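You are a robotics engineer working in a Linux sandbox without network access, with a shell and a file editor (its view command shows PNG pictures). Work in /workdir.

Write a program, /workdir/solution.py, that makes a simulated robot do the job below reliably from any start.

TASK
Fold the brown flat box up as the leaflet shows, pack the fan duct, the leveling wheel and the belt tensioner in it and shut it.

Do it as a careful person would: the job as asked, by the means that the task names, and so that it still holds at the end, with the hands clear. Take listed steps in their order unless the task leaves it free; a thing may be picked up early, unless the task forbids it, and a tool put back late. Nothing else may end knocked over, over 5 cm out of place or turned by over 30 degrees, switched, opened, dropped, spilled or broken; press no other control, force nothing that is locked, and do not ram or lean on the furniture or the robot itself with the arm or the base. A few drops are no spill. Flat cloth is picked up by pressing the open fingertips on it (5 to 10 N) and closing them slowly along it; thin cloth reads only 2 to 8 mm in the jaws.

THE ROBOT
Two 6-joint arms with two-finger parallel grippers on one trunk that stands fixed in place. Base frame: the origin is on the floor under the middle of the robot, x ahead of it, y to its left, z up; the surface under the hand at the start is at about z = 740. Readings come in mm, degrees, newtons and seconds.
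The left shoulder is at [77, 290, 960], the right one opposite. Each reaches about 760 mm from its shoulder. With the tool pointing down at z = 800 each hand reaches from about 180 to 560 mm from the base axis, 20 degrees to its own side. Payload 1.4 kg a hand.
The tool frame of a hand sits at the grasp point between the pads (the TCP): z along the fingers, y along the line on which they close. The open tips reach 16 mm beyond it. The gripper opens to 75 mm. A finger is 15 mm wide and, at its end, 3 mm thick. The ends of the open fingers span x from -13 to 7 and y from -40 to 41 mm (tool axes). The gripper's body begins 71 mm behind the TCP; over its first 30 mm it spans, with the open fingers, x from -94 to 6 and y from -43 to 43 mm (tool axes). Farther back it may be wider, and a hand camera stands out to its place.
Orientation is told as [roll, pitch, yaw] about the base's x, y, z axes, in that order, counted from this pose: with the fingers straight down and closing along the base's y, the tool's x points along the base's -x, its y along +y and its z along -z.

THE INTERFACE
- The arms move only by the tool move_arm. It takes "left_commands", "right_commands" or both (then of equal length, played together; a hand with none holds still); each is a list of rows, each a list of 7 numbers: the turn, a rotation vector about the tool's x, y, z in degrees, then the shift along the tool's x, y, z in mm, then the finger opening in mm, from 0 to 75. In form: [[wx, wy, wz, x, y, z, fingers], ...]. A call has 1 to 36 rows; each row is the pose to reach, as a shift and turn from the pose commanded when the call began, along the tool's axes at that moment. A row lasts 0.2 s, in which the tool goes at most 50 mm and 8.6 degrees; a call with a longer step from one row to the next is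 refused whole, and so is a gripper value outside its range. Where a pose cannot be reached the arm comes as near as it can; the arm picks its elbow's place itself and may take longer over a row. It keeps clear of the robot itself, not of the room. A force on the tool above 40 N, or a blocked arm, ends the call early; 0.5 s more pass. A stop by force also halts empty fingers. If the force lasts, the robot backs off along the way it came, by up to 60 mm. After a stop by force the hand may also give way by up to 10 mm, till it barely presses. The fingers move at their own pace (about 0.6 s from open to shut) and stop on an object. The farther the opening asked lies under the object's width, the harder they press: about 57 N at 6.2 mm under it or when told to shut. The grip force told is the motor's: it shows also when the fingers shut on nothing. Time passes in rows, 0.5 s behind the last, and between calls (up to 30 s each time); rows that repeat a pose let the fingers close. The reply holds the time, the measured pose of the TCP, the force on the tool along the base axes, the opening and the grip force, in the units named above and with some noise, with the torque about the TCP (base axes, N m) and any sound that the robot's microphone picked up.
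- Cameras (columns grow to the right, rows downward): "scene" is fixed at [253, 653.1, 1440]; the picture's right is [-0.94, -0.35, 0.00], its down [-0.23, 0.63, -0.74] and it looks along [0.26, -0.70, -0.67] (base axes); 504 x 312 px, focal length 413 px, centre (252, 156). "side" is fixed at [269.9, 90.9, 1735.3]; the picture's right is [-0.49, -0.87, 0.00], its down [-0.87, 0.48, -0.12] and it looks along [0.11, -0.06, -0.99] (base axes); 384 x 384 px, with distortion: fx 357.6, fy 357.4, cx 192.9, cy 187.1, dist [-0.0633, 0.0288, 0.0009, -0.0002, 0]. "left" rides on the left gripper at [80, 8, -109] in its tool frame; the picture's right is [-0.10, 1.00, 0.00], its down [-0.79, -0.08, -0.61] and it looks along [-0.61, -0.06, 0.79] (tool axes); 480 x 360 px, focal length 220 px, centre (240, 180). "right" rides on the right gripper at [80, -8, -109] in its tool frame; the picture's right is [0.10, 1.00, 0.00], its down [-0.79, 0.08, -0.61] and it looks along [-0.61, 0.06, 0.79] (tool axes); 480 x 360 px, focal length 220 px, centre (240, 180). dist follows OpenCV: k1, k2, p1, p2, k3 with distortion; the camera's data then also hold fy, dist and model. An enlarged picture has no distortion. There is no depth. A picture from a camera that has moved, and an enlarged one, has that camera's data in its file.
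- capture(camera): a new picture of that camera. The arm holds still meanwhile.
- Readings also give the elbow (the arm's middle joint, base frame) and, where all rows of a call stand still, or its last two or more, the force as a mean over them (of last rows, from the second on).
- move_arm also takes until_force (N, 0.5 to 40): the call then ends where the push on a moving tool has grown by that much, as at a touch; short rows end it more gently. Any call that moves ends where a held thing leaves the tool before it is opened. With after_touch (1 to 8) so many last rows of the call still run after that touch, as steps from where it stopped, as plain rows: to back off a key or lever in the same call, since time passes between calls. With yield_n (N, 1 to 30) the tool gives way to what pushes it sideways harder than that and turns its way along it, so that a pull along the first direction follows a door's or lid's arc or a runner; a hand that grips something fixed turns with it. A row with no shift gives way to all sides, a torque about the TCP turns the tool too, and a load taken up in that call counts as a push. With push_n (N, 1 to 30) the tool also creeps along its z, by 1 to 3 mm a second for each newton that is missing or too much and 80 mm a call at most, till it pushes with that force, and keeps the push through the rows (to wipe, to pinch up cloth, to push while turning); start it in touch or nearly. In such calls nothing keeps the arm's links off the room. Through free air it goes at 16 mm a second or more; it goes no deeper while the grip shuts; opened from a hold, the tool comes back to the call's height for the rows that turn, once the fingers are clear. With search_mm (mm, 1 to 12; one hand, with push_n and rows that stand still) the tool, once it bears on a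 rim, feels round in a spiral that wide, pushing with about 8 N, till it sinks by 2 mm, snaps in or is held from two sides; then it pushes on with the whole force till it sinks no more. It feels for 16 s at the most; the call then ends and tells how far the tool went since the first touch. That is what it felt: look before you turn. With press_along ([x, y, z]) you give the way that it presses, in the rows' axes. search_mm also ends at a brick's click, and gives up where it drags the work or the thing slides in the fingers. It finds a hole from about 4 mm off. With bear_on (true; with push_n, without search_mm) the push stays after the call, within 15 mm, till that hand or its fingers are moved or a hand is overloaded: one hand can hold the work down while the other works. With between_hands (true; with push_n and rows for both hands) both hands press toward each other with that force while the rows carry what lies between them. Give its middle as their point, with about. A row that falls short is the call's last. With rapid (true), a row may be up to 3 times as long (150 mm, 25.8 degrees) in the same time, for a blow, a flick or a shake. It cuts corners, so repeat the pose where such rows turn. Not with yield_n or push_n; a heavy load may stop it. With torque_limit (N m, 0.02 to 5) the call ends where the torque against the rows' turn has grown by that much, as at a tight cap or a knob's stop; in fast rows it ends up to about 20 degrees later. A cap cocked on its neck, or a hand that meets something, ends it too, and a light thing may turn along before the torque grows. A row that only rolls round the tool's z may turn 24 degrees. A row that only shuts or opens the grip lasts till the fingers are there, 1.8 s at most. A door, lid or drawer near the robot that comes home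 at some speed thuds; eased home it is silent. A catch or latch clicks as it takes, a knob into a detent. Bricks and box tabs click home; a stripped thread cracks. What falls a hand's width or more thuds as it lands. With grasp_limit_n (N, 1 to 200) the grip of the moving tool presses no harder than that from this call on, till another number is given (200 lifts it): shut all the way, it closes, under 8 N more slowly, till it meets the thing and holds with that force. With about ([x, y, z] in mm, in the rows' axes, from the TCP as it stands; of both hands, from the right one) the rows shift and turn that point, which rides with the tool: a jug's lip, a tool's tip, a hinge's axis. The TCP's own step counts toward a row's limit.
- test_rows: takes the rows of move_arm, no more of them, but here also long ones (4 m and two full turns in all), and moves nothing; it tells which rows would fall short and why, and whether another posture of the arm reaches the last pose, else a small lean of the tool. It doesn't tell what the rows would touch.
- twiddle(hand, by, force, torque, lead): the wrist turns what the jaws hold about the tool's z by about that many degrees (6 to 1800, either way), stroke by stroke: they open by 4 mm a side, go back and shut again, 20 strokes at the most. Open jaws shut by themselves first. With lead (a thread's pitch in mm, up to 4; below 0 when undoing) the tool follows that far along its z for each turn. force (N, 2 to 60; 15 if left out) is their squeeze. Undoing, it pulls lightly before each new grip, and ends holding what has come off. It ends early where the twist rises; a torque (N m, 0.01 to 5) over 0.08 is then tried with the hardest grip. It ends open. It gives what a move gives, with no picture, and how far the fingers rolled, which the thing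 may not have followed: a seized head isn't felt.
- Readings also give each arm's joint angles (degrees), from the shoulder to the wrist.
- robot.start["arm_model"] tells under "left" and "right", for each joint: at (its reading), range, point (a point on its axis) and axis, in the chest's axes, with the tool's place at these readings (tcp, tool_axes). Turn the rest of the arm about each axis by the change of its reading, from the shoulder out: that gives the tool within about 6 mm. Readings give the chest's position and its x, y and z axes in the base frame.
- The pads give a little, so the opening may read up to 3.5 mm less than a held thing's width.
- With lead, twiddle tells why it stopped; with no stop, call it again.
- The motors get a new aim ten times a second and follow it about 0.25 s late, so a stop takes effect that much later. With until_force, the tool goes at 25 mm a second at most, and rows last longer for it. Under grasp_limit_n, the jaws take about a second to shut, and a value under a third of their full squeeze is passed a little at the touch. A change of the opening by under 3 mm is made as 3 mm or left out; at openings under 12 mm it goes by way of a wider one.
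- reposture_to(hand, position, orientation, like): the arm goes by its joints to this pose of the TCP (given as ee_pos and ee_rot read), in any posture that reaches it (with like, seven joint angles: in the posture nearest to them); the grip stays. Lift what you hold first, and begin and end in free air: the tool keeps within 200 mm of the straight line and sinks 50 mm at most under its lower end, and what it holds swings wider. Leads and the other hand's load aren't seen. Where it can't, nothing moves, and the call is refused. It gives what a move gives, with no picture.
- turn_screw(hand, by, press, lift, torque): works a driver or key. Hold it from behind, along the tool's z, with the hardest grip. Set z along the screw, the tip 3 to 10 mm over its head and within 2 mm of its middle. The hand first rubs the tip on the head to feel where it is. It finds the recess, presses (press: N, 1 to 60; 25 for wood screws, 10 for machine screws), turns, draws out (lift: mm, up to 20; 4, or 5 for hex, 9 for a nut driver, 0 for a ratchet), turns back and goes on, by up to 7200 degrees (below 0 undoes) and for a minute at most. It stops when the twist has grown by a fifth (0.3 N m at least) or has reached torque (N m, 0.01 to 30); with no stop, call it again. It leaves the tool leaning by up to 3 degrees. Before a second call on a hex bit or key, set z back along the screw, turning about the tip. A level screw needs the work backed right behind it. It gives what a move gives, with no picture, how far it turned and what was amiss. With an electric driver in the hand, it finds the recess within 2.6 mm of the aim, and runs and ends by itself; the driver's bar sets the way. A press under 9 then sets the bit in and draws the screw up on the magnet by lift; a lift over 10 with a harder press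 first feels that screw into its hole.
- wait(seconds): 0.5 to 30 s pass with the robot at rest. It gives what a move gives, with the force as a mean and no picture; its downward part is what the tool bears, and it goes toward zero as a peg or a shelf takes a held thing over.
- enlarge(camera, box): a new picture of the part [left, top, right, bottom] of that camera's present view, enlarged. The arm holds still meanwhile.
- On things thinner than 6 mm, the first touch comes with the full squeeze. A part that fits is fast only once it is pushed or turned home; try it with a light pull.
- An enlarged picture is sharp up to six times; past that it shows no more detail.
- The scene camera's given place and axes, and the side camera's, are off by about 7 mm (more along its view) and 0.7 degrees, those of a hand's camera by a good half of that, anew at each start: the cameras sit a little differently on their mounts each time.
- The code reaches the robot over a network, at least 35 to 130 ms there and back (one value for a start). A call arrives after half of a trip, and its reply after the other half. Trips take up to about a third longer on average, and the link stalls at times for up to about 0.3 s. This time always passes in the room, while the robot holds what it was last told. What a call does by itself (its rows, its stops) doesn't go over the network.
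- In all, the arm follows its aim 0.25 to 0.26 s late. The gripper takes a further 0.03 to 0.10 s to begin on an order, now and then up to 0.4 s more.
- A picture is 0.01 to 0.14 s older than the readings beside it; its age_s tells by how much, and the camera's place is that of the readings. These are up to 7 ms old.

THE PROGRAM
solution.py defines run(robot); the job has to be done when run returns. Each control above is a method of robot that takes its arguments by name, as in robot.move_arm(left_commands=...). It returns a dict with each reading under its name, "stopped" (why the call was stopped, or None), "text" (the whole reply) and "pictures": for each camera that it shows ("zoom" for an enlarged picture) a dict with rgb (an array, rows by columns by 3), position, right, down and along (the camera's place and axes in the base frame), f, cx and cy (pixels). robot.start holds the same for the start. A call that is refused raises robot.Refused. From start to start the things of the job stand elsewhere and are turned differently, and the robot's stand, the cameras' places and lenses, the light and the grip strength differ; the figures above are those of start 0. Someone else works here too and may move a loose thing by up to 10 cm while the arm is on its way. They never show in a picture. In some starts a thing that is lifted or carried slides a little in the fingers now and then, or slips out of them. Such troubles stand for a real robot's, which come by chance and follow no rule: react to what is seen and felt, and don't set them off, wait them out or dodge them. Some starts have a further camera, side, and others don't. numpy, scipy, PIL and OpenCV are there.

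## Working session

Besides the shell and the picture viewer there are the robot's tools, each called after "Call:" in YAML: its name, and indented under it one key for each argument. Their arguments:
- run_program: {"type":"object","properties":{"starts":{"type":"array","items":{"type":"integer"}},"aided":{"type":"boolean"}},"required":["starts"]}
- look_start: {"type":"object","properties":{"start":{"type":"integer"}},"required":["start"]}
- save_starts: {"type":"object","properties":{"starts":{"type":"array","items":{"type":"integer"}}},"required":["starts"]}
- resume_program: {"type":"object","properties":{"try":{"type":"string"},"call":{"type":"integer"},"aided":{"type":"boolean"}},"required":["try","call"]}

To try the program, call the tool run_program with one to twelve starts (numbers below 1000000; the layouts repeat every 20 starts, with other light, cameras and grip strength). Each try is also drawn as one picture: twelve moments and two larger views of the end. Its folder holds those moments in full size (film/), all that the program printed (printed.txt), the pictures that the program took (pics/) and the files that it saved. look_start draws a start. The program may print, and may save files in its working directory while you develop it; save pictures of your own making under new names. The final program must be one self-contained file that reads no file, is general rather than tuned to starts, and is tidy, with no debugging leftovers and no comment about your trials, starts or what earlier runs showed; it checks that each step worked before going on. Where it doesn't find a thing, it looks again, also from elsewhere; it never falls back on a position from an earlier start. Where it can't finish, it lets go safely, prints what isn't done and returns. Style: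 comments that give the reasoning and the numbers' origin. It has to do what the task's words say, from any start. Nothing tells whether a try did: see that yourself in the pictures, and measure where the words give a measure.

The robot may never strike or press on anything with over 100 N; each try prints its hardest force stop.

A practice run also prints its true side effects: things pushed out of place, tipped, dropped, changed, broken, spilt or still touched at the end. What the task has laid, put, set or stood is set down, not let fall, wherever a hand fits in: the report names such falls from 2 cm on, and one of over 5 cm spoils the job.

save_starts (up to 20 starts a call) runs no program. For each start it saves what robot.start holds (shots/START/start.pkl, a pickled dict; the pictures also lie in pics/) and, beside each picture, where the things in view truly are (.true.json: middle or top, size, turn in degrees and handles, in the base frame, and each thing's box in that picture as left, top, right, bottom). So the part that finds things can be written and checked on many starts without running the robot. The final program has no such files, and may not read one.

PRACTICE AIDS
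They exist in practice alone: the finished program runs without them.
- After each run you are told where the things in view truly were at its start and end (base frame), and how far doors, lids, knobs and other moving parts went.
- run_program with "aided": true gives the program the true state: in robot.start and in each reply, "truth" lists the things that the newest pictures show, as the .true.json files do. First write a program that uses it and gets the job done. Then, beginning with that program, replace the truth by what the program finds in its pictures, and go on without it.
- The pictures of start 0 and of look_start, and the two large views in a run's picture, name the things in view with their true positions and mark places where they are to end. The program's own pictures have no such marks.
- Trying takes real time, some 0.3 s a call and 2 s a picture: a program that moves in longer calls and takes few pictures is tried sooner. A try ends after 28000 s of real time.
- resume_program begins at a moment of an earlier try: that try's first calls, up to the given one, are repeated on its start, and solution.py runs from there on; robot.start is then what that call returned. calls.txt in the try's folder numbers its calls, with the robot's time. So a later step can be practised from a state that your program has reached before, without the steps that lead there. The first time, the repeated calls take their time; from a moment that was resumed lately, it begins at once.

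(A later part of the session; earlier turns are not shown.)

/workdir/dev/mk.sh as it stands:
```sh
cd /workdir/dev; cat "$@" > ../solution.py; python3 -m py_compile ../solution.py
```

```bash
cd /workdir; ls; ls src dev runs | head -120; wc -l src/*
```

```text
__pycache__
dev
mos.py
pics
runs
shots
solution.py
src
start0
tr.py
v
dev:
bot0.py
d1.py
d2.py
e1.py
e2.py
e3.py
e4.py
ex0.py
fake.py
g1.py
g2.py
lib0.py
mk.sh
plan.py
q.py
s1.py
s2.py
s3.py
s4.py
s5.py
s6.py
s7.py
s8.py
top.py

runs:
002_start0
003_start0
004_start0
005_start0
006_start0
007_start0
008_start0
009_start0
010_start0
011_start0
012_start0
013_start0
014_start0
015_start0
016_start0
017_start0
018_start0
019_start0
020_start0
021_start0
022_start0
023_start0
024_start0
025_start0
026_start0
027_start0
028_start0
029_start0
030_start0
031_start0
032_start0
033_start0
034_start0
035_start0
036_start0
037_start0
038_start0
039_start0
040_start0

src:
a_geo.py
b_arm.py
c_box.py
mk.sh
x_job.py
y_run.py
z_dev.py
zz_main.py
   80 src/a_geo.py
  142 src/b_arm.py
   66 src/c_box.py
    2 src/mk.sh
  344 src/x_job.py
    8 src/y_run.py
   28 src/z_dev.py
   28 src/zz_main.py
  698 total
```

```bash
cd /workdir/src; cat a_geo.py b_arm.py c_box.py
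```

```text
import re

import cv2
import numpy as np
from scipy.spatial.transform import Rotation

X, Y, Z = np.eye(3)
DOWN = np.diag([-1.0, 1.0, -1.0])       # the tool's axes with the fingers straight down
HANDS = ('left', 'right')
OTHER = {'left': 'right', 'right': 'left'}
TABLE = 740.0
TIP = 16.0                              # the fingertips lie this far beyond the TCP


class Trouble(Exception):
    """A step did not work and trying again did not help."""


# ---------------------------------------------------------------- geometry

def unit(v):
    v = np.asarray(v, float)
    return v / np.linalg.norm(v)


def cos_sin(deg):
    return np.cos(np.radians(deg)), np.sin(np.radians(deg))


def turn(vector):
    """Rotation matrix of a rotation vector in degrees."""
    return cv2.Rodrigues(np.radians(np.asarray(vector, float)))[0]


def rot(axis, deg):
    return turn(unit(axis) * deg)


def turn_of(R):
    """Rotation vector, in degrees, of a rotation matrix."""
    return np.degrees(Rotation.from_matrix(R).as_rotvec())


def pose(p=(0, 0, 0), R=np.eye(3)):
    T = np.eye(4)
    T[:3, :3], T[:3, 3] = R, p
    return T


def inv(T):
    return pose(-T[:3, :3].T @ T[:3, 3], T[:3, :3].T)


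def apply(T, p):
    return np.asarray(p, float) @ T[:3, :3].T + T[:3, 3]


def blend(A, B, s):
    return pose(A[:3, 3] + s * (B[:3, 3] - A[:3, 3]), A[:3, :3] @ turn(s * turn_of(A[:3, :3].T @ B[:3, :3])))


def frame(z, x):
    z = unit(z)
    x = unit(np.asarray(x, float) - z * np.dot(x, z))
    return np.column_stack([x, np.cross(z, x), z])


def on_table(x, y, yaw):
    return pose([x, y, TABLE], rot(Z, yaw))


def yaw_of(T):
    return np.degrees(np.arctan2(T[1, 0], T[0, 0]))


def leaning(toward, deg, yaw=0.0):
    """Tool axes: fingers down and turned by yaw, then the wrist tipped toward a level direction."""
    return rot(np.cross(Z, toward), deg) @ rot(Z, yaw) @ DOWN


# ---------------------------------------------------------------- the arms

JOINTS = [0, 1, 3, 4, 5, 6]                         # the third joint never moves
STIFFNESS = np.array([75, 75, 75, 13, 12, 12.0])    # N m/rad: torque over lag of each joint


class Arm:
    """Kinematics of one arm, and the command that makes its soft joints give a wanted force."""

    def __init__(self, start, hand):
        model = start['arm_model'][hand]
        self.chest = pose(start['chest position'], np.array(start['chest axes']).T)
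        self.zero = np.array(model['at'])[JOINTS]
        self.range = np.array(model['range'])[JOINTS] + [2, -2]
        self.range[2, 0] = 24       # an elbow straighter than this is not followed
        self.points = np.array(model['point'])[JOINTS]
        self.axes = np.array([unit(model['axis'][j]) for j in JOINTS])
        self.tool = pose(model['tcp'], frame(model['tool_axes'][2], model['tool_axes'][0]))

    def forward(self, q):
        """Tool pose and Jacobian (mm and rad per rad) at the joint angles q."""
        T, points, axes = self.chest, [], []
        for point, axis, angle in zip(self.points, self.axes, q - self.zero):
            points.append(apply(T, point))
            axes.append(T[:3, :3] @ axis)
            R = turn(axis * angle)
            T = T @ pose(point - R @ point, R)
        T = T @ self.tool
        return T, np.vstack([np.cross(axes, T[:3, 3] - np.array(points)).T, np.array(axes).T])

    def solve(self, T, q):
        """Joint angles for the pose T, starting from q, and by how many mm they miss it."""
        weight = np.array([1, 1, 1, 200, 200, 200.0])
        for _ in range(60):
            now, J = self.forward(q)
            error = np.r_[T[:3, 3] - now[:3, 3], np.radians(turn_of(T[:3, :3] @ now[:3, :3].T))] * weight
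            if np.linalg.norm(error) < 0.05:
                break
            J = J * weight[:, None]
            step = np.degrees(np.linalg.solve(J.T @ J + 25 * np.eye(6), J.T @ error))
            q = np.clip(q + step * min(1, 20 / np.abs(step).max()), self.range[:, 0], self.range[:, 1])
        return q, np.linalg.norm(error)

    def posture(self, T):
        """Elbow-up joint angles for the pose T, and by how many mm they miss it."""
        wrist = apply(inv(self.chest) @ T, [-44, 0, -200]) - self.points[0]
        heading = -np.degrees(np.arctan2(wrist[1], wrist[0]))
        return min((self.solve(T, np.array([heading, 20, 88, 70, 90, roll])) for roll in (0, 80, -80)),
                   key=lambda found: round(found[1]))

    def pushing(self, T, force, q):
        """The pose to command so that the tool rests at T while its tips push with this force."""
        q, _ = self.solve(T, q)
        J = self.forward(q)[1]
        torque = J.T @ np.r_[force, np.cross(TIP * T[:3, 2], force)] / 1000
        return self.forward(q + np.degrees(torque / STIFFNESS))[0]


class Hands:
    """Moves both hands through absolute poses and keeps the last readings."""

    def __init__(self, robot):
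        self.robot, self.last = robot, robot.start
        self.arm = {h: Arm(robot.start, h) for h in HANDS}
        self.command = {h: self.read(h) for h in HANDS}
        self.gap = {h: self.last[h + '_finger_gap'] for h in HANDS}

    def read(self, hand):
        roll, pitch, yaw = self.last[hand + '_ee_rot']
        return pose(self.last[hand + '_ee_pos'], rot(Z, yaw) @ rot(Y, pitch) @ rot(X, roll) @ DOWN)

    def joints(self, hand):
        return np.array(self.last[hand + '_joint angles'])[JOINTS]

    def go(self, paths, mm=30.0, deg=7.0, rest=0, card=4, **options):
        """Play {hand: [(pose, opening), ...]} together; tells whether the hands got through."""
        rows = self.in_steps(paths, mm, deg)
        rows = self.in_steps({h: self.within_reach(h, r) for h, r in rows.items()}, 49, 8.4)
        rows = {h: r + r[-1:] * rest for h, r in rows.items()}
        for first in range(0, len(next(iter(rows.values()))), 36):
            part = {h: r[first:first + 36] for h, r in rows.items()}
            commands = {h + '_commands': [self.row(h, *row) for row in r] for h, r in part.items()}
            self.last = self.robot.move_arm(**commands, **options)
            for h, r in part.items():
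                self.command[h], self.gap[h] = r[-1]
            stopped = self.last['stopped'] or ''
            short = [self.last[k] for k in self.last if 'out of reach' in k]
            if stopped or short:
                # A stop makes the measured poses the commanded ones, for both hands.
                ahead = {h: [(self.command[h], self.gap[h])] for h in HANDS}
                for h in HANDS if stopped else paths:
                    self.command[h] = self.read(h)
                if card and 'left the tool' in stopped:
                    row = first + int(re.search(r'row (\d+)', stopped).group(1)) - 1
                    ahead.update({h: r[min(row, len(r) - 1):] for h, r in rows.items()})
                    print('  (on after:', stopped[:40], ')')
                    return self.go(ahead, mm, deg, 0, card - 1, **options)
                print('  move cut short:', stopped or short[0])
                return False
        return True

    def in_steps(self, paths, mm, deg):
        """The paths cut into rows of at most mm and deg, equally many for each hand."""
        count = max(map(len, paths.values()))
        paths = {h: [(self.command[h], self.gap[h])] + p + p[-1:] * (count - len(p)) for h, p in paths.items()}
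        rows = {h: [] for h in paths}
        for i in range(count):
            steps = [inv(p[i][0]) @ p[i + 1][0] for p in paths.values()]
            n = max(int(np.ceil(max(np.linalg.norm(S[:3, 3]) / mm, np.linalg.norm(turn_of(S[:3, :3])) / deg, 0.5)))
                    for S in steps)
            for h, p in paths.items():
                (A, a), (B, b) = p[i:i + 2]
                rows[h] += [(blend(A, B, k / n), a + (b - a) * k / n) for k in range(1, n + 1)]
        return rows

    def within_reach(self, hand, rows):
        """The rows, each moved to the nearest pose that the joints allow, so that none falls short."""
        arm, q, out = self.arm[hand], self.joints(hand), []
        worst = 0
        for T, gap in rows:
            q, miss = arm.solve(T, q)
            worst = max(worst, miss)
            out.append((arm.forward(q)[0] if miss > 0.3 else T, gap))
        if worst > 3: print('  (clamped %s by %.0f)' % (hand, worst), q.round())
        return out

    def way_to(self, hand, T, gap):
        """A free way to the pose T. It is even in the joints, so the wrist never winds the wrong way round."""
        arm, start = self.arm[hand], self.command[hand]
        first, last = arm.solve(start, self.joints(hand))[0], arm.posture(T)[0]
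        path = []
        for s in np.linspace(0, 1, 7)[1:-1]:
            step = arm.forward(first + s * (last - first))[0]
            step[2, 3] = max(step[2, 3], start[2, 3] + s * (T[2, 3] - start[2, 3]))
            path.append((step, self.gap[hand] + s * (gap - self.gap[hand])))
        return path + [(T, gap)]

    def row(self, hand, T, gap):
        step = inv(self.command[hand]) @ T
        return [float(v) for v in (*turn_of(step[:3, :3]), *step[:3, 3], np.clip(gap, 0, 75))]


# ---------------------------------------------------------------- the box
# Box frame: origin on the table under the middle of the bottom, x toward the lid, z up.
# The outlines (mm) were measured in close pictures of the flat blank.

CARD = 3.0
SPRING_BACK = 25.0      # degrees that a crease gives back when it is let go
CREASE = 1.7            # N mm that each mm of a crease's length takes to yield


def both_halves(half):
    return half + [(x, -y) for x, y in half[::-1]]


def blank():
    """name: (parent, point on the crease, direction from the crease to the free edge, outline)."""
    panels = {
        'bottom': (None, (0, 0), (1, 0), both_halves([(-66.5, 81.5), (66.5, 81.5)])),
        'front wall': ('bottom', (-66.5, 0), (-1, 0), both_halves([(-109.7, 83), (-66.5, 83)])),
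        'wall top': ('front wall', (-109.7, 0), (-1, 0), both_halves([(-116.2, 79), (-109.7, 79)])),
        'inner wall': ('wall top', (-116.2, 0), (-1, 0), both_halves(
            [(-158, 28), (-160.5, 28), (-160.5, 61), (-158, 61), (-158, 77), (-116.2, 79)])),
        'back wall': ('bottom', (66.5, 0), (1, 0), both_halves([(66.5, 81.5), (110, 81.5)])),
        'lid': ('back wall', (110, 0), (1, 0), both_halves([(110, 77), (233, 77)])),
        'lid flap': ('lid', (233, 0), (1, 0), both_halves([(233, 71.5), (268, 60)])),
    }
    for hand, s in zip(HANDS, (1, -1)):
        def mirrored(*points):
            return [(x, s * y) for x, y in points][::s]
        side = hand + ' side'
        panels[side] = ('bottom', (0, s * 81.5), (0, s), mirrored((-63, 81.5), (-63, 125), (63.3, 125), (63.3, 81.5)))
        panels[hand + ' front ear'] = (side, (-63, s * 104), (-1, 0), mirrored(
            (-119.5, 85), (-119.5, 113), (-101.5, 123), (-63, 123), (-63, 85)))
        panels[hand + ' back ear'] = (side, (63.3, s * 104), (1, 0), mirrored(
            (63.3, 85), (63.3, 123), (95, 123), (114, 112), (114, 85)))
        panels[hand + ' lid wing'] = ('lid', (171.5, s * 77), (0, s), mirrored(
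            (117, 77), (124, 92), (138, 104), (156, 111.5), (213.5, 111.5), (226, 77)))
    return panels


PANELS = blank()
CREASES = [name for name in PANELS if name != 'bottom']


def crease_frame(name):
    """In the flat blank: origin on the crease, x toward the free edge, z out of the inner face."""
    _, point, out, _ = PANELS[name]
    return pose([*point, CARD / 2], frame(Z, [*out, 0]))


CREASE_FRAME = {name: crease_frame(name) for name in PANELS}


def folded(angles):
    """For each panel, the motion from its place in the flat blank to its place at these angles."""
    motion = {'bottom': np.eye(4)}
    for name in CREASES:
        C = CREASE_FRAME[name]
        motion[name] = motion[PANELS[name][0]] @ C @ pose(R=turn(-Y * angles.get(name, 0.0))) @ inv(C)
    return motion


def panel_frame(name, angles):
    """The crease frame of a panel, carried along to where the panel stands at these angles."""
    return folded(angles)[name] @ CREASE_FRAME[name]
```

```bash
cd /workdir/src; cat x_job.py
```

```text
SIDE = {'left': 1, 'right': -1}
HOLD = 24.0
class Job:
    def __init__(self, robot):
        self.robot, self.hands = robot, Hands(robot)
        self.box, self.angles = robot.box, {}

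    def look(self, pics=HANDS):
        r = self.robot
        for h in pics: r.capture(camera=h)
        c = r.start['pictures']['scene']; d = apply(self.box, [40, 0, 30]) - c['position']
        u = c['cx'] + c['f'] * (d @ c['right']) / (d @ c['along']); v = c['cy'] + c['f'] * (d @ c['down']) / (d @ c['along'])
        u = np.clip(u, 130, 374); v = np.clip(v, 81, 231)
        r.enlarge(camera='scene', box=[int(u - 130), int(v - 80), int(u + 130), int(v + 80)])
        self.box, self.angles = r.box, dict(r.angles)
    def rep(self, tag, h=None, finger=0):
        o = ''
        if h: o = '%s%s' % (self.tip(h, finger).round().astype(int), (-self.box[:3, :3].T @ self.hands.last[h + '_force']).round().astype(int))
        print(tag, '#%d' % self.robot.n, o, self.robot.short())
    def tip(self, hand, finger=0):
        return apply(inv(self.box) @ self.hands.read(hand), [0, finger * self.hands.last[hand + '_finger_gap'] / 2, TIP])
    def aim(self, hand, tip, R, force=(0, 0, 0), gap=0.0, finger=0):
        T = self.box @ pose(np.asarray(tip, float) - R @ [0, finger * gap / 2, TIP], R)
        return self.hands.arm[hand].pushing(T, self.box[:3, :3] @ force, self.hands.joints(hand)), gap
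    def go(self, paths, **k):
        if not self.hands.go(paths, **k): raise Trouble('cut')
    def steer(self, hand, points, trim, gain=0.8, **k):
        # points: (tip, R, force, gap, finger); trim is updated in place
        self.go({hand: [self.aim(hand, np.add(p[0], trim), *p[1:]) for p in points]}, **{'mm': 10, **k})
        last = points[-1]
        e = np.array(last[0]) - self.tip(hand, last[4] if len(last) > 4 else 0)
        trim += gain * e
        trim *= min(1, 30 / max(np.linalg.norm(trim), 1e-6))
        return e
    def need(self, name, lo):
        if self.robot.angles[name] < lo: raise Trouble(name)
    def travel(self, **goals):
        self.go({h: self.hands.way_to(h, *g) for h, g in goals.items()}, mm=45, deg=8)
    def park(self, hand):
        return pose([330, 330 if hand == 'left' else -170, 950], DOWN), 30.0
    def carry(self, goal):
        a = self.angles['left side']
        P = panel_frame('left side', self.angles)
        R = leaning(Y, 90 - a)
        p = apply(P, [24, 0, 0])
        A = lambda dz, g: self.aim('left', p - R[:, 2] * dz, R, gap=g)
        self.travel(right=self.park('right'), left=A(55, 40))
        self.go({'left': [A(0, 40), A(0, 0)]}, rest=2); self.rep('grip', 'left')
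        start = self.box; path = []
        for s in np.linspace(0, 1, 8)[1:]:
            self.box = blend(start, goal, s); path.append(A(0, 0))
        self.go({'left': path}, mm=20, deg=6); self.rep('carried', 'left')
        self.go({'left': [A(0, 30)] * 2 + [A(70, 30)]}); self.look(); self.rep('free')

    def swing(self, crease, angles, panel, r, off, moment, inward=0.0, along=0.0):
        p = apply(panel_frame(panel, angles), [r, along, -off])
        C = panel_frame(crease, angles); axis = -C[:3, 1]
        radius = p - C[:3, 3]; radius -= axis * (radius @ axis)
        return p, moment * np.cross(axis, radius) / (radius @ radius) - inward * unit(radius)

    def drag(self, goal, yaw=0):
        R = leaning(Y, 0, yaw)
        A = lambda z, F=(0, 0, 0): self.aim('left', [0, 0, z], R, F, 75)
        self.go({'left': [A(80), A(8), A(3, [0, 0, -15])]})
        start = self.box; path = []
        for s in np.linspace(0, 1, 6)[1:]:
            self.box = blend(start, goal, s); path.append(A(3, [0, 0, -15]))
        self.go({'left': path}, mm=15, deg=5)
        self.go({'left': [A(3), A(80)]}); self.look(()); self.rep('drag')

    def lever(self, hand, top):
        s, other = SIDE[hand], OTHER[hand]
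        H = lambda z, F=0, back=0: self.aim(other, [0, -s * 96, z], leaning(-s * Y, 25), [0, s * back, -F])
        W = lambda y, z, F=(0, 0, 0): self.aim(hand, [0, s * y, z], leaning(s * Y, 12), np.multiply(F, [1, s, 1]), 50, s)
        self.go({other: [H(70)], hand: [W(140, 70)]})
        self.go({other: self.land(H, HOLD), hand: [W(138, 14), W(138, 7), W(138, 0, [0, 0, -4])]})
        N = 12
        def arc(a, N=N):
            c, n = cos_sin(a); ft = min(0.12 * a, 2) + 1
            return W(-86 + 206 * c, 3 + 206 * n, [0, -N * c - ft * n, -N * n + ft * c])
        self.go({other: [H(3, HOLD), H(3, HOLD, 4)], hand: [W(124, 0, [0, -4, -4]), W(120, 0, [0, -N, -4])]}, mm=12)
        self.go({hand: [arc(a) for a in np.linspace(0, top, 10)]}, mm=12); self.robot.wait(seconds=3); self.rep('lever', hand, s)
        self.go({hand: [arc(a) for a in np.linspace(top, 20, 4)] + [arc(12, 3), W(140, 55)]}, mm=25)
        self.go({other: [H(8), H(70)]}); self.look(); self.rep('free')

    def holder(self, hand, xy, toward, yaw, lean=25):
        return lambda z, F=0, push=(0, 0, 0): self.aim(hand, [*xy, z], leaning(toward, lean, yaw), np.array(push, float) - F * Z)

    def bearing(self, crease, angles, panel, edge, r, R, moment):
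        P = panel_frame(panel, angles)
        out, _, inward = -R[:, 2] @ P[:3, :3]
        slope = np.clip(inward / max(out, 0.1) + 0.17, 0, 1)
        contact = np.interp(slope, [0, 0.2], [r, edge])
        F = self.swing(crease, angles, panel, contact, 0, moment)[1]
        F -= P[:3, 0] * np.linalg.norm(F) * slope * 0.6
        tip = apply(P, [r, 0, -4 - (edge - r) * slope])
        tip[2] = max(tip[2], 10)
        return tip, R, F

    def side_up(self, hand):
        s, other, name = SIDE[hand], OTHER[hand], hand + ' side'
        H = self.holder(other, [0, -s * 15], -s * Y, 0)
        R = leaning(s * Y, 33)
        W = lambda y, z: self.aim(hand, [0, s * y, z], R)
        a0 = self.angles[name]
        def arc(a):
            k = np.clip((a - a0) / 14, 0, 1)
            return self.bearing(name, {name: a}, name, 43.5, np.interp(a, [100, 135], [27, 31]), leaning(s * Y, np.interp(a, [45, 80, 105, 140], [33, 14, 12, 30])), k * np.interp(a, [35, 60, 75, 90], [150, 250, 250, 175]))
        self.go({other: [H(70)], hand: [W(140, 70)]})
        self.go({other: self.land(H, HOLD) + [H(3, HOLD, [0, 3 * s, 0])], hand: [W(138, 24)] * 4 + [W(135, 10), W(125, 10), W(114, 10)]}); self.rep('under', hand)
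        trim = np.zeros(3)
        for A in ((a0 + 8, 40, 55, 65, 75), (90, 105, 118), (133, 148), (156,)):
            e = self.steer(hand, [arc(a) for a in A], trim, np.array([0, 0.4 * (A[-1] > 80), 0.8])); self.rep('%d %s %s' % (A[-1], e.round(), trim.round()), hand)
        self.robot.wait(seconds=3)
        self.go({hand: [W(70, 30), W(90, 40), W(115, 45), W(115, 70)], other: [H(3, HOLD)] * 4}, mm=25)
        self.go({other: [H(8), H(70)]}); self.look(); self.rep('free'); self.need(name, 70)

    def land(self, H, F):
        return [H(14), H(8), H(4, F / 4), H(3, F / 2), H(3, F * 0.8), H(3, F)]

    def ears_in(self, hand, end):
        s, other = SIDE[hand], OTHER[hand]      # the left hand works at the back (+x), the right at the front
        H = self.holder(other, [-48, 15], -X, -90, 32) if s > 0 else self.holder(other, [25, 25], X, -90)
        depth = np.linspace(0, 26, 5)
        shape = np.array([[x, y * (2.3 + 0.17 * d), -d] for d in depth for x in (7, -5 - 1.1 * d) for y in (1, -1)])
        for which in HANDS[::-1]:
            name = '%s %s ear' % (which, end)
            def arc(a, load=1.0, clear=0):
                angles = {**self.angles, name: a}
                inward = panel_frame(name, angles)[:3, 2]
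                toward = (s * X * (10 if s > 0 else 22) - 12 * inward) * [1, 1, 0]
                R = leaning(toward, np.linalg.norm(toward), 0 if s > 0 else SIDE[which] * min(a, 75))
                p, F = self.swing(name, angles, name, 34, 1.5 + clear, 55 * load * min(a / 30, 1))
                finger = shape @ R.T
                weight = np.exp(finger @ inward / 2.0)
                tip = p - (weight @ finger / weight.sum()) * [1, 1, 0]
                tip[2] = p[2] - 5
                return tip, R, F
            p0, R, _ = arc(0, 0, 12)
            if which == 'right':
                self.travel(**{other: H(70), hand: self.aim(hand, [*p0[:2], 75], R)})
                self.go({other: self.land(H, 14)})
            else: self.travel(**{hand: self.aim(hand, [*p0[:2], 75], R)})
            self.go({hand: [self.aim(hand, p0, R)]})
            trim = np.zeros(3)
            for A in ((0, 20, 40, 60), (80, 100, 120), (137, 152)):
                e = self.steer(hand, [arc(a) for a in A], trim, 0.6, mm=14); self.rep('%d %s' % (A[-1], e.round()), hand)
            self.robot.wait(seconds=2.5)
            self.look((hand,)); self.rep('held')
            p1, R, _ = arc(140, 0, 10)
            self.go({hand: [self.aim(hand, p1, R), self.aim(hand, [*p1[:2], 75], R)]}, mm=25)
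        self.go({other: [H(8), H(70)]}); self.look(); self.rep('free')

    def front_lift(self):
        H = self.holder('left', [25, 25], X, -90)
        R = leaning(-X, 12, -90)
        W = lambda p, F=(0, 0, 0): self.aim('right', p, R, F, 50, -1)
        self.travel(left=H(70), right=W([-175, 0, 70]))
        self.go({'left': self.land(H, HOLD), 'right': [W([-173, 0, 14]), W([-173, 0, 7]), W([-173, 0, 0], [0, 0, -4])]})
        N = 14
        self.go({'left': [H(3, HOLD), H(3, HOLD, [-5, 0, 0])], 'right': [W([-158, 0, 0], [4, 0, -4]), W([-153, 0, 0], [N, 0, -4])]}, mm=12); self.rep('push', 'right', -1)
        def arc(a, N=N):
            b = 0.7 * min(a, 14)
            p, F = self.swing('front wall', {'front wall': a, 'wall top': b, 'inner wall': b}, 'inner wall', 38, 0, 280 * min(a / 14, 1) + 90, N)
            return W(p + [0, 0, 1.5], F)
        for A in ((0, 5, 10), (15, 20), (25, 30), (35, 40)):
            self.go({'right': [arc(a) for a in A]}, mm=8); self.rep(A[-1], 'right', -1)
        self.robot.wait(seconds=2)
        self.go({'right': [arc(30, 8), W([-160, 0, 45]), W([-178, 0, 50])]}, mm=20); self.look(); self.rep('off')

    def front_over(self):
        H = self.holder('left', [25, 25], X, -90)
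        R = leaning(-X, 33, -90)
        W = lambda p, F=(0, 0, 0), R=R, g=0: self.aim('right', p, R, F, g, 1)
        a0 = self.angles['front wall']
        self.go({'right': [W([-178, 0, 50]), W([-178, 0, 50]), W([-172, 0, 10]), W([-148, 0, 10])], 'left': [H(3, HOLD, [-3, 0, 0])]}); self.rep('under', 'right', 1)
        def arc(a):
            k = np.clip((a - a0) / 14, 0, 1)
            return *self.bearing('front wall', {'front wall': a, 'wall top': 8 * k, 'inner wall': 8 * k}, 'inner wall', 42, 26, leaning(-X, np.interp(a, [30, 70], [33, 20]), -90), 230 * k), 0, 1
        trim = np.zeros(3)
        for A in ((a0 + 6, 30), (45, 60), (75, 88)):
            e = self.steer('right', [arc(a) for a in A], trim); self.rep('%d %s' % (A[-1], e.round()), 'right', 1)
        self.need('front wall', 65)
        def over(T, g, lean):
            P = panel_frame('inner wall', {'front wall': 90, 'wall top': T / 2, 'inner wall': T / 2})
            F = P[:3, 2] * 8 * min(T / 28, 1); F[0] = max(F[0], 0)
            return apply(P, [28, 0, -2.5]), leaning(-X, lean, -90), F, g, 1
        for seq in (((25, 0, 20), (40, 10, 20)), ((55, 25, 20), (70, 45, 18)), ((85, 58, 16), (100, 58, 14)), ((110, 45, 12), (120, 36, 8))):
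            e = self.steer('right', [over(*v) for v in seq], trim, mm=8, deg=3, rest=1); self.rep('%d %s g%d' % (seq[-1][0], e.round(), self.hands.last['right_finger_gap']), 'right', 1)
        y = trim[1]
        for x, z, g, lean, F in ((-36, 25, 31, 4, 8), (-36, 13, 31, 2, 4), (-58, 13, 0, 2, 0)):
            tip = [x, y, z] if g else [-63, y, z]
            self.go({'right': [self.aim('right', tip, leaning(-X, lean, -90), [0, 0, -F], g, 1)]}, mm=6, deg=3, rest=2); self.rep('x%d g%d' % (x, self.hands.last['right_finger_gap']), 'right', 1)
        R = leaning(-X, 2, -90)
        for lim, z, F in ((25, 13, 4), (12, 10, 8), (8, 6, 10), (8, 4, 12)):
            self.go({'right': [self.aim('right', [-63, y, z], R, [0, 0, -F])]}, mm=6, rest=3, grasp_limit_n=lim); self.rep('lim %d g%.1f f%.0f' % (lim, self.hands.last['right_finger_gap'], self.hands.last['right_grip_force']), 'right', 1)
        self.go({'right': [self.aim('right', [-63, y, 8], R, gap=20)]}, rest=2, grasp_limit_n=200); self.rep('open')
        self.go({'right': [self.aim('right', [-63, 0, 15], R, gap=30), self.aim('right', [-63, 0, 80], R, gap=30)], 'left': [H(3, HOLD), H(3, HOLD)]}, mm=15)
        self.go({'left': [H(8), H(70)]}); self.look(); self.rep('free'); self.need('front wall', 85)

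    def seat(self):
        R = leaning(Y, 0, -180)
        R = leaning(-X, 5, 0)
        W = lambda z, F=0: self.aim('right', [-62, 0, z], R, [0, 0, -F], 75)
        self.travel(left=self.park('left'), right=W(90))
        self.go({'right': [W(56), W(50)]}, rest=1); self.rep('over', 'right')
        for F in (8, 16, 26):
            self.go({'right': [W(46, F - 4), W(46, F)]}, rest=2); self.robot.capture(camera='right'); self.rep(F, 'right')
        self.go({'right': [W(52), W(100)]}); self.look(); self.rep('free')

    def tip_back(self):
        R = leaning(Y, 15, -90)
        G = lambda dz=0: pose(np.array([-63.2, 0, 22]) - R @ [0, 0, TIP + dz], R)
        self.travel(right=self.park('right'), left=(self.box @ G(60), 40))
        self.go({'left': [(self.box @ G(), 40), (self.box @ G(), 0)]}, rest=2); self.rep('grip', 'left')
        start, goal = self.box, on_table(350, 140, 90)
        self.go({'left': [(blend(start, goal, s) @ G(), 0) for s in np.linspace(0, 1, 5)[1:]]}, mm=20); self.box = goal
        B = lambda a: (pose([0, 0, -3 * min(a / 20, 1)]) @ goal @ inv(folded({'back wall': a})['back wall']) @ G(), 0)
        for A in ((10, 20, 30, 40, 50, 60, 70, 78), (84,)):
            ok = self.hands.go({'left': [B(a) for a in A]}, mm=25, deg=7, rest=1)
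            if not ok: break
        self.robot.wait(seconds=4)
        self.go({'left': [B(a) for a in range(70, -1, -10)]}, mm=25, deg=7); self.robot.capture(camera='scene'); self.rep('back')
        self.go({'left': [(goal @ G(), 40)] * 2 + [(goal @ G(70), 40)]}); self.look(); self.rep('free')

    def over_to(self, hand, T, gap, height=190):
        up = lambda P: pose([*P[:2, 3], max(P[2, 3], TABLE + height)], P[:3, :3])
        self.go({hand: [(up(self.hands.command[hand]), self.hands.gap[hand])]}, mm=45)
        way = self.hands.way_to(hand, T, gap)
        self.go({hand: [(up(P), g) for P, g in way[:-1]] + way[-1:]}, mm=45, deg=8)


    def on(self, hand, name, tip, toward, flip):
        w = unit([*toward, 0])
        def P(angles={}, back=0, gap=0):
            M = folded({**self.angles, **angles})[name]
            return self.box @ M @ pose(np.array([*tip, CARD / 2]) + w * (TIP + back), frame(-w, flip * np.cross(Z, w))), gap
        return P

    def ramp(self, P, a, b, n, **k):
        return [P({key: a[key] + (b[key] - a[key]) * s for key in b}, **k) for s in np.linspace(0, 1, n + 1)[1:]]

    def take(self, hand, P, height=170):
        self.over_to(hand, *P(back=50, gap=45), height); self.look((hand,))
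        self.go({hand: [P(gap=45), P()]}, mm=25, rest=2); self.rep('grip')

    def leave(self, hand, P):
        self.go({hand: [P(gap=28)] * 2 + [P(back=55, gap=28)]}, mm=25); self.look((hand,)); self.rep('free')

    def slide(self, hand, P, *goals):
        path = []
        for goal in goals:
            start = self.box
            for s in np.linspace(0, 1, 5)[1:]:
                self.box = blend(start, goal, s); path.append(P())
        self.go({hand: path}, mm=25, deg=7)

    def wall_grip(self):
        R = leaning(Y, 0, -180)
        return lambda back=0, gap=0: (self.box @ pose([-20, -81.5, 20 + TIP + back], R), gap)

    def wing(self, hand):
        G = self.wall_grip()
        if hand == 'left':
            self.take('left', G, 120)
            self.slide('left', G, on_table(450, 230, 150), on_table(450, 250, 200), on_table(420, 260, 242))
        else:
            self.slide('left', G, on_table(455, 250, 266))
        self.look(()); self.rep('slid')
        s, name = SIDE[hand], hand + ' lid wing'
        P = self.on('right', name, (203, s * 103), (0.966, s * 0.26), -s)
        self.take('right', P, 200)
        peak = {name: 165, 'back wall': 41}; rest = {name: 92, 'back wall': 39}
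        self.angles.setdefault(name, 0)
        self.go({'right': self.ramp(P, self.angles, peak, 10)}, rest=1)
        self.look(('right',)); self.rep('peak'); print(self.hands.last['right_ft_torque']); self.robot.wait(seconds=4)
        self.go({'right': self.ramp(P, peak, rest, 4)}); self.angles.update(rest)
        self.leave('right', P)

    def home(self):
        G = self.wall_grip()
        self.over_to('right', *self.park('right'), 200)
        self.slide('left', G, on_table(450, 250, 200), on_table(450, 230, 150), on_table(370, 150, 108))
        self.leave('left', G)

    def flap(self):
        H = self.holder('right', [-15, 10], [-1, 0.3, 0], -90, 28)
        P = self.on('left', 'lid flap', (248, 0), (1, 0), 1)
        self.angles.setdefault('lid flap', 0); self.angles.setdefault('lid', 0)
        self.take('left', P, 200)
        self.over_to('right', *H(70), 110); self.go({'right': self.land(H, 16)})
        peak = {'back wall': 16, 'lid': 0, 'lid flap': 120}; rest = {'back wall': 33, 'lid': 0, 'lid flap': 65}
        self.go({'left': self.ramp(P, self.angles, peak, 10)}, rest=1)
        self.look(); self.rep('peak', 'left'); self.robot.wait(seconds=3)
        self.go({'left': self.ramp(P, peak, rest, 5)}); self.angles.update(rest)
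        self.leave('left', P)

    def fork(self):
        H = self.holder('right', [-15, 10], [-1, 0.3, 0], -90, 28)
        self.go({'right': [H(8), H(70)]}); self.over_to('right', *self.park('right'), 120)
        D0 = self.angles['back wall'] + self.angles['lid']
        def F(D, lean, gap, f=0, up=0):
            c, n = cos_sin(D)
            return self.aim('left', [66.5 + 121 * c, 0, 3 + 121 * n + up], leaning(-X, lean, -90), [0, 0, -f], gap, -1)
        self.over_to('left', *F(D0, 15, 75, up=70), 120); self.look(('left',))
        self.go({'left': [F(D0, 15, 75, up=8)] + [F(D, 18, 75) for D in np.linspace(D0, 5, 5)] + [F(2, 20, 75), F(0, 20, 75, 6), F(0, 20, 75, 13), F(0, 20, 75, 20)]}, mm=15); self.look(('left',)); self.rep('down', 'left', -1)
        for P in (((25, 62), (30, 52), (28, 42), (24, 32), (18, 25), (13, 22)), ((8, 22),), ((2, 22),)):
            self.go({'left': [F(0, *p, 20) for p in P]}, mm=4, deg=3, rest=1); self.look(()); self.rep(P[-1], 'left', -1)
        self.robot.wait(seconds=7)
        self.go({'left': [F(0, 24, 32, 20), F(0, 28, 52, 15), F(0, 20, 70, 8)] + [F(D, 15, 70) for D in np.linspace(2, D0 + 5, 8)] + [F(D0, 15, 70, up=70)]}, mm=15); self.look(); self.rep('free')

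    def shut(self):
        RH = leaning(-X, 55, -90); yh, yp = 25, -15
        H = lambda x, z, F=0, g=15: self.aim('right', [x, yh, z], RH, [0, 0, -F], g, -1)      # the lower fingertip
        self.over_to('right', *H(-95, 75, 0, 26), 110)
        trim = np.zeros(3)
        e = self.steer('right', [([-88, yh, 36], RH, (0, 0, 0), 26, -1)], trim); self.rep('front %s' % e.round(), 'right', -1)
        e = self.steer('right', [([-68, yh, 36], RH, (0, 0, 0), 26, -1)], trim, 0.0); self.look(()); self.rep('pushed %s' % e.round(), 'right', -1)
        x = self.tip('right', -1)[0] + trim[0]
        self.go({'right': [H(x, 42, 0, 26), H(x, 42), H(x, 42), H(x, 36), H(x, 34, 3), H(x, 34, 6), H(x, 34, 10)]}, rest=1); self.rep('pressed', 'right', -1)
        b0, l0 = self.angles['back wall'], self.angles['lid']
        R = leaning(X, 8, -90)
        def corner(b, l, back=0, f=2.5, up=0):
            p = apply(panel_frame('lid', {'back wall': b, 'lid': l}), [123, yp, 0])
            return self.aim('left', p + [7 + back, 0, -22 + up], R, [-f, 0, 0])
        def face(b, l, f, r=100, shear=0):
            P = panel_frame('lid', {'back wall': b, 'lid': l})
            return self.aim('left', apply(P, [r, yp, -2]), R, f * P[:3, 2] + shear * X)
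        self.over_to('left', *corner(b0, l0, 18, 0, 60), 190)
        self.go({'left': [corner(b0, l0, 18, 0), corner(b0, l0, 0, 0)] + [corner(b0 + (75 - b0) * s, l0 + (12 - l0) * s) for s in np.linspace(0, 1, 6)[1:]]}, mm=20); self.look(()); self.rep('90', 'left'); self.rep('', 'right', -1)
        def flank(b, l, lean=60, beyond=12, F=(0.5, 0, -2.5)):
            R = leaning(X, lean, -90)
            p = apply(panel_frame('lid', {'back wall': b, 'lid': l}), [123, yp, 0]) + 3 * Z
            return self.aim('left', p + beyond * rot(Y, 10) @ R[:, 2] + 2.3 * Z, R, F)
        def face(b, l, f, r=100, lean=8, shear=0):
            P = panel_frame('lid', {'back wall': b, 'lid': l})
            return self.aim('left', apply(P, [r, yp, -2]), leaning(X, lean, -90), f * P[:3, 2] + shear * X)
        self.go({'left': [face(85, 20, 2.5, 105, 15), face(90, 30, 2.5, 105, 28), face(90, 45, 2.5, 105, 42), face(90, 58, 2.5, 110, 55)], 'right': [H(x, 34, 10), H(x, 34, 10), H(x, 34, 9), H(x, 34, 7)]}, mm=15); self.look(()); self.rep(150, 'left'); self.rep('', 'right', -1)
        for P in ((86, 66), (82, 76), (82, 83), (82, 91)):
            self.go({'left': [flank(*P)]}, mm=5, rest=1); self.look(('right',)); self.rep(P, 'left')
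        for P in ((86, 88, 3, 105, 50), (90, 89, 3, 105, 45), (90, 91, 4, 105, 45), (90, 94, 10, 105, 45, -3), (90, 94, 20, 105, 45, -6)):
            self.go({'left': [face(*P)]}, mm=3, rest=2); self.look(()); self.rep(P, 'left')
        self.robot.wait(seconds=3)
        self.go({'left': [face(90, 94, 10, 105, 45)] + [face(90, l, 0, 105, 45) for l in (92, 88, 84, 80, 72)]}, mm=4); self.look(); self.rep('free')
```

```bash
cd /workdir/src; cat y_run.py z_dev.py zz_main.py mk.sh
```

```text
def stages(j):
    return [('drag', lambda: j.drag(on_table(340, 158, -3))), ('leverR', lambda: j.lever('right', 47)), ('leverL', lambda: j.lever('left', 50)),
        ('sideL', lambda: j.side_up('left')), ('sideR', lambda: j.side_up('right')),
        ('turn', lambda: j.carry(on_table(335, 170, 80))),
        ('earsB', lambda: j.ears_in('left', 'back')), ('earsF', lambda: j.ears_in('right', 'front')),
        ('flift', j.front_lift), ('fover', j.front_over),
        ('seat', j.seat), ('tip', j.tip_back),
        ('wingL', lambda: j.wing('left')), ('wingR', lambda: j.wing('right')), ('home', j.home), ('flap', j.flap), ('fork', j.fork), ('shut', j.shut), ('end', lambda: None)]
import pickle, os
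np.set_printoptions(precision=1, suppress=True, linewidth=200)
SHORT={'left side':'LS','right side':'RS','front wall':'FW','wall top':'WT','inner wall':'IW','back wall':'BW','lid':'LID','lid flap':'LF','left front ear':'LFE','right front ear':'RFE','left back ear':'LBE','right back ear':'RBE','left lid wing':'LW','right lid wing':'RW'}
class Spy:
    """dev only: counts calls, logs everything, keeps the truth"""
    def __init__(s, robot):
        s.r, s.start, s.Refused = robot, robot.start, robot.Refused
        s.n, s.log, s.angles, s.box, s.things = 0, [], {}, None, {}
        s.note(robot.start); s.last = robot.start
    def note(s, r):
        s.fresh = []
        for t in r.get('truth') or []:
            s.things[t['name']] = t
            if 'now' in t: s.angles[t['name'][15:]] = t['now']; s.fresh.append(t['name'][15:])
            if t['name'] == 'brown flat box': s.box = on_table(*t['centre'][:2], t['yaw'] + 90); s.tilt = t['tilt']
    def __getattr__(s, k):
        f = getattr(s.r, k)
        def call(**kw):
            r = f(**kw); s.n += 1; s.note(r)
            if 'left_ee_pos' in r: s.last = r
            s.log.append(dict(n=s.n, call=k, kw=kw, reply=r, last={a: b for a, b in s.last.items() if a not in ('pictures', 'truth', 'text')}))
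            for key in r:
                if any(w in key for w in ('sound', 'hear', 'micro', 'left the', 'slip')): print('  ~', s.n, key, r[key])
            return r
        return call
    def short(s):
        if s.box is None: return ''
        return 'box %d %d %d t%d ' % (*s.box[:2, 3], yaw_of(s.box), s.tilt) + ' '.join('%s %.0f' % (SHORT[k], s.angles[k]) for k in SHORT if k in s.fresh and abs(s.angles[k]) > 2.5 and not (s.angles.get('wall top', 0) > 82 and s.angles.get('inner wall', 0) > 85 and SHORT[k] in 'LS RS FW WT IW LFE RFE LBE RBE'.split()))
def run(robot):
    ck = None
    if RESUME:
        ck = pickle.load(open('/workdir/runs/%s/ck_%s.pkl' % RESUME, 'rb'))
        st = dict(ck['start']); st.update({k: v for k, v in robot.start.items() if k != 'pictures'})
        class R:
            def __getattr__(s, k): return st if k == 'start' else getattr(robot, k)
        spy = Spy(R()); spy.n = ck['n']; spy.angles = ck['angles']; spy.box = ck['box']; spy.tilt = 0
    else: spy = Spy(robot)
    j = Job(spy)
    if ck:
        j.hands.command, j.hands.gap, j.hands.last = ck['command'], ck['gap'], ck['last']
        for k, v in ck['job'].items(): setattr(j, k, v)
    on = not RESUME
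    try:
        for name, f in stages(j):
            if RESUME and name == RESUME[1]: on = True
            if not on: continue
            pickle.dump(dict(start=spy.start, n=spy.n, angles=spy.angles, box=spy.box, command=j.hands.command, gap=j.hands.gap, last=j.hands.last,
                job={k: v for k, v in vars(j).items() if k not in ('robot', 'hands', 'eyes')}), open('ck_%s.pkl' % name, 'wb'))
            print('==', name, 'call', spy.n, 't', j.hands.last['time_s'])
            f()
            if name == STOP: break
    except Trouble as e:
        print('TROUBLE', e, spy.short())
    finally:
        pickle.dump(spy.log, open('log.pkl', 'wb'))
        print('.' * 3000 if QUIET else '')
# usage: mk.sh RESUME STOP
cd /workdir/src; (cat a_geo.py b_arm.py c_box.py z_dev.py x_job.py y_run.py; echo "RESUME = $1; STOP = '$2'; QUIET = False"; cat zz_main.py) > ../solution.py; python3 -m py_compile ../solution.py
```

```bash
cd /workdir; ls start0/pics; python3 - <<'E'
import json
for t in json.load(open('shots/0/pics/000_scene.true.json')) if True else []:
    print(t)
E
ls shots/0/pics; ls v | tail -40
```

```text
000_left.json
000_left.png
000_right.json
000_right.png
000_scene.json
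000_scene.png
000_side.json
000_side.png
time_s
things
000_left.json
000_left.png
000_left.true.json
000_right.json
000_right.png
000_right.true.json
000_scene.json
000_scene.png
000_scene.true.json
000_side.json
000_side.png
000_side.true.json
a.png
all_left.png
all_right.png
all_scene.png
all_side.png
b.png
s1a.txt
s1b.txt
s5a.txt
s5b.txt
s6a.txt
s6b.txt
top.png
```

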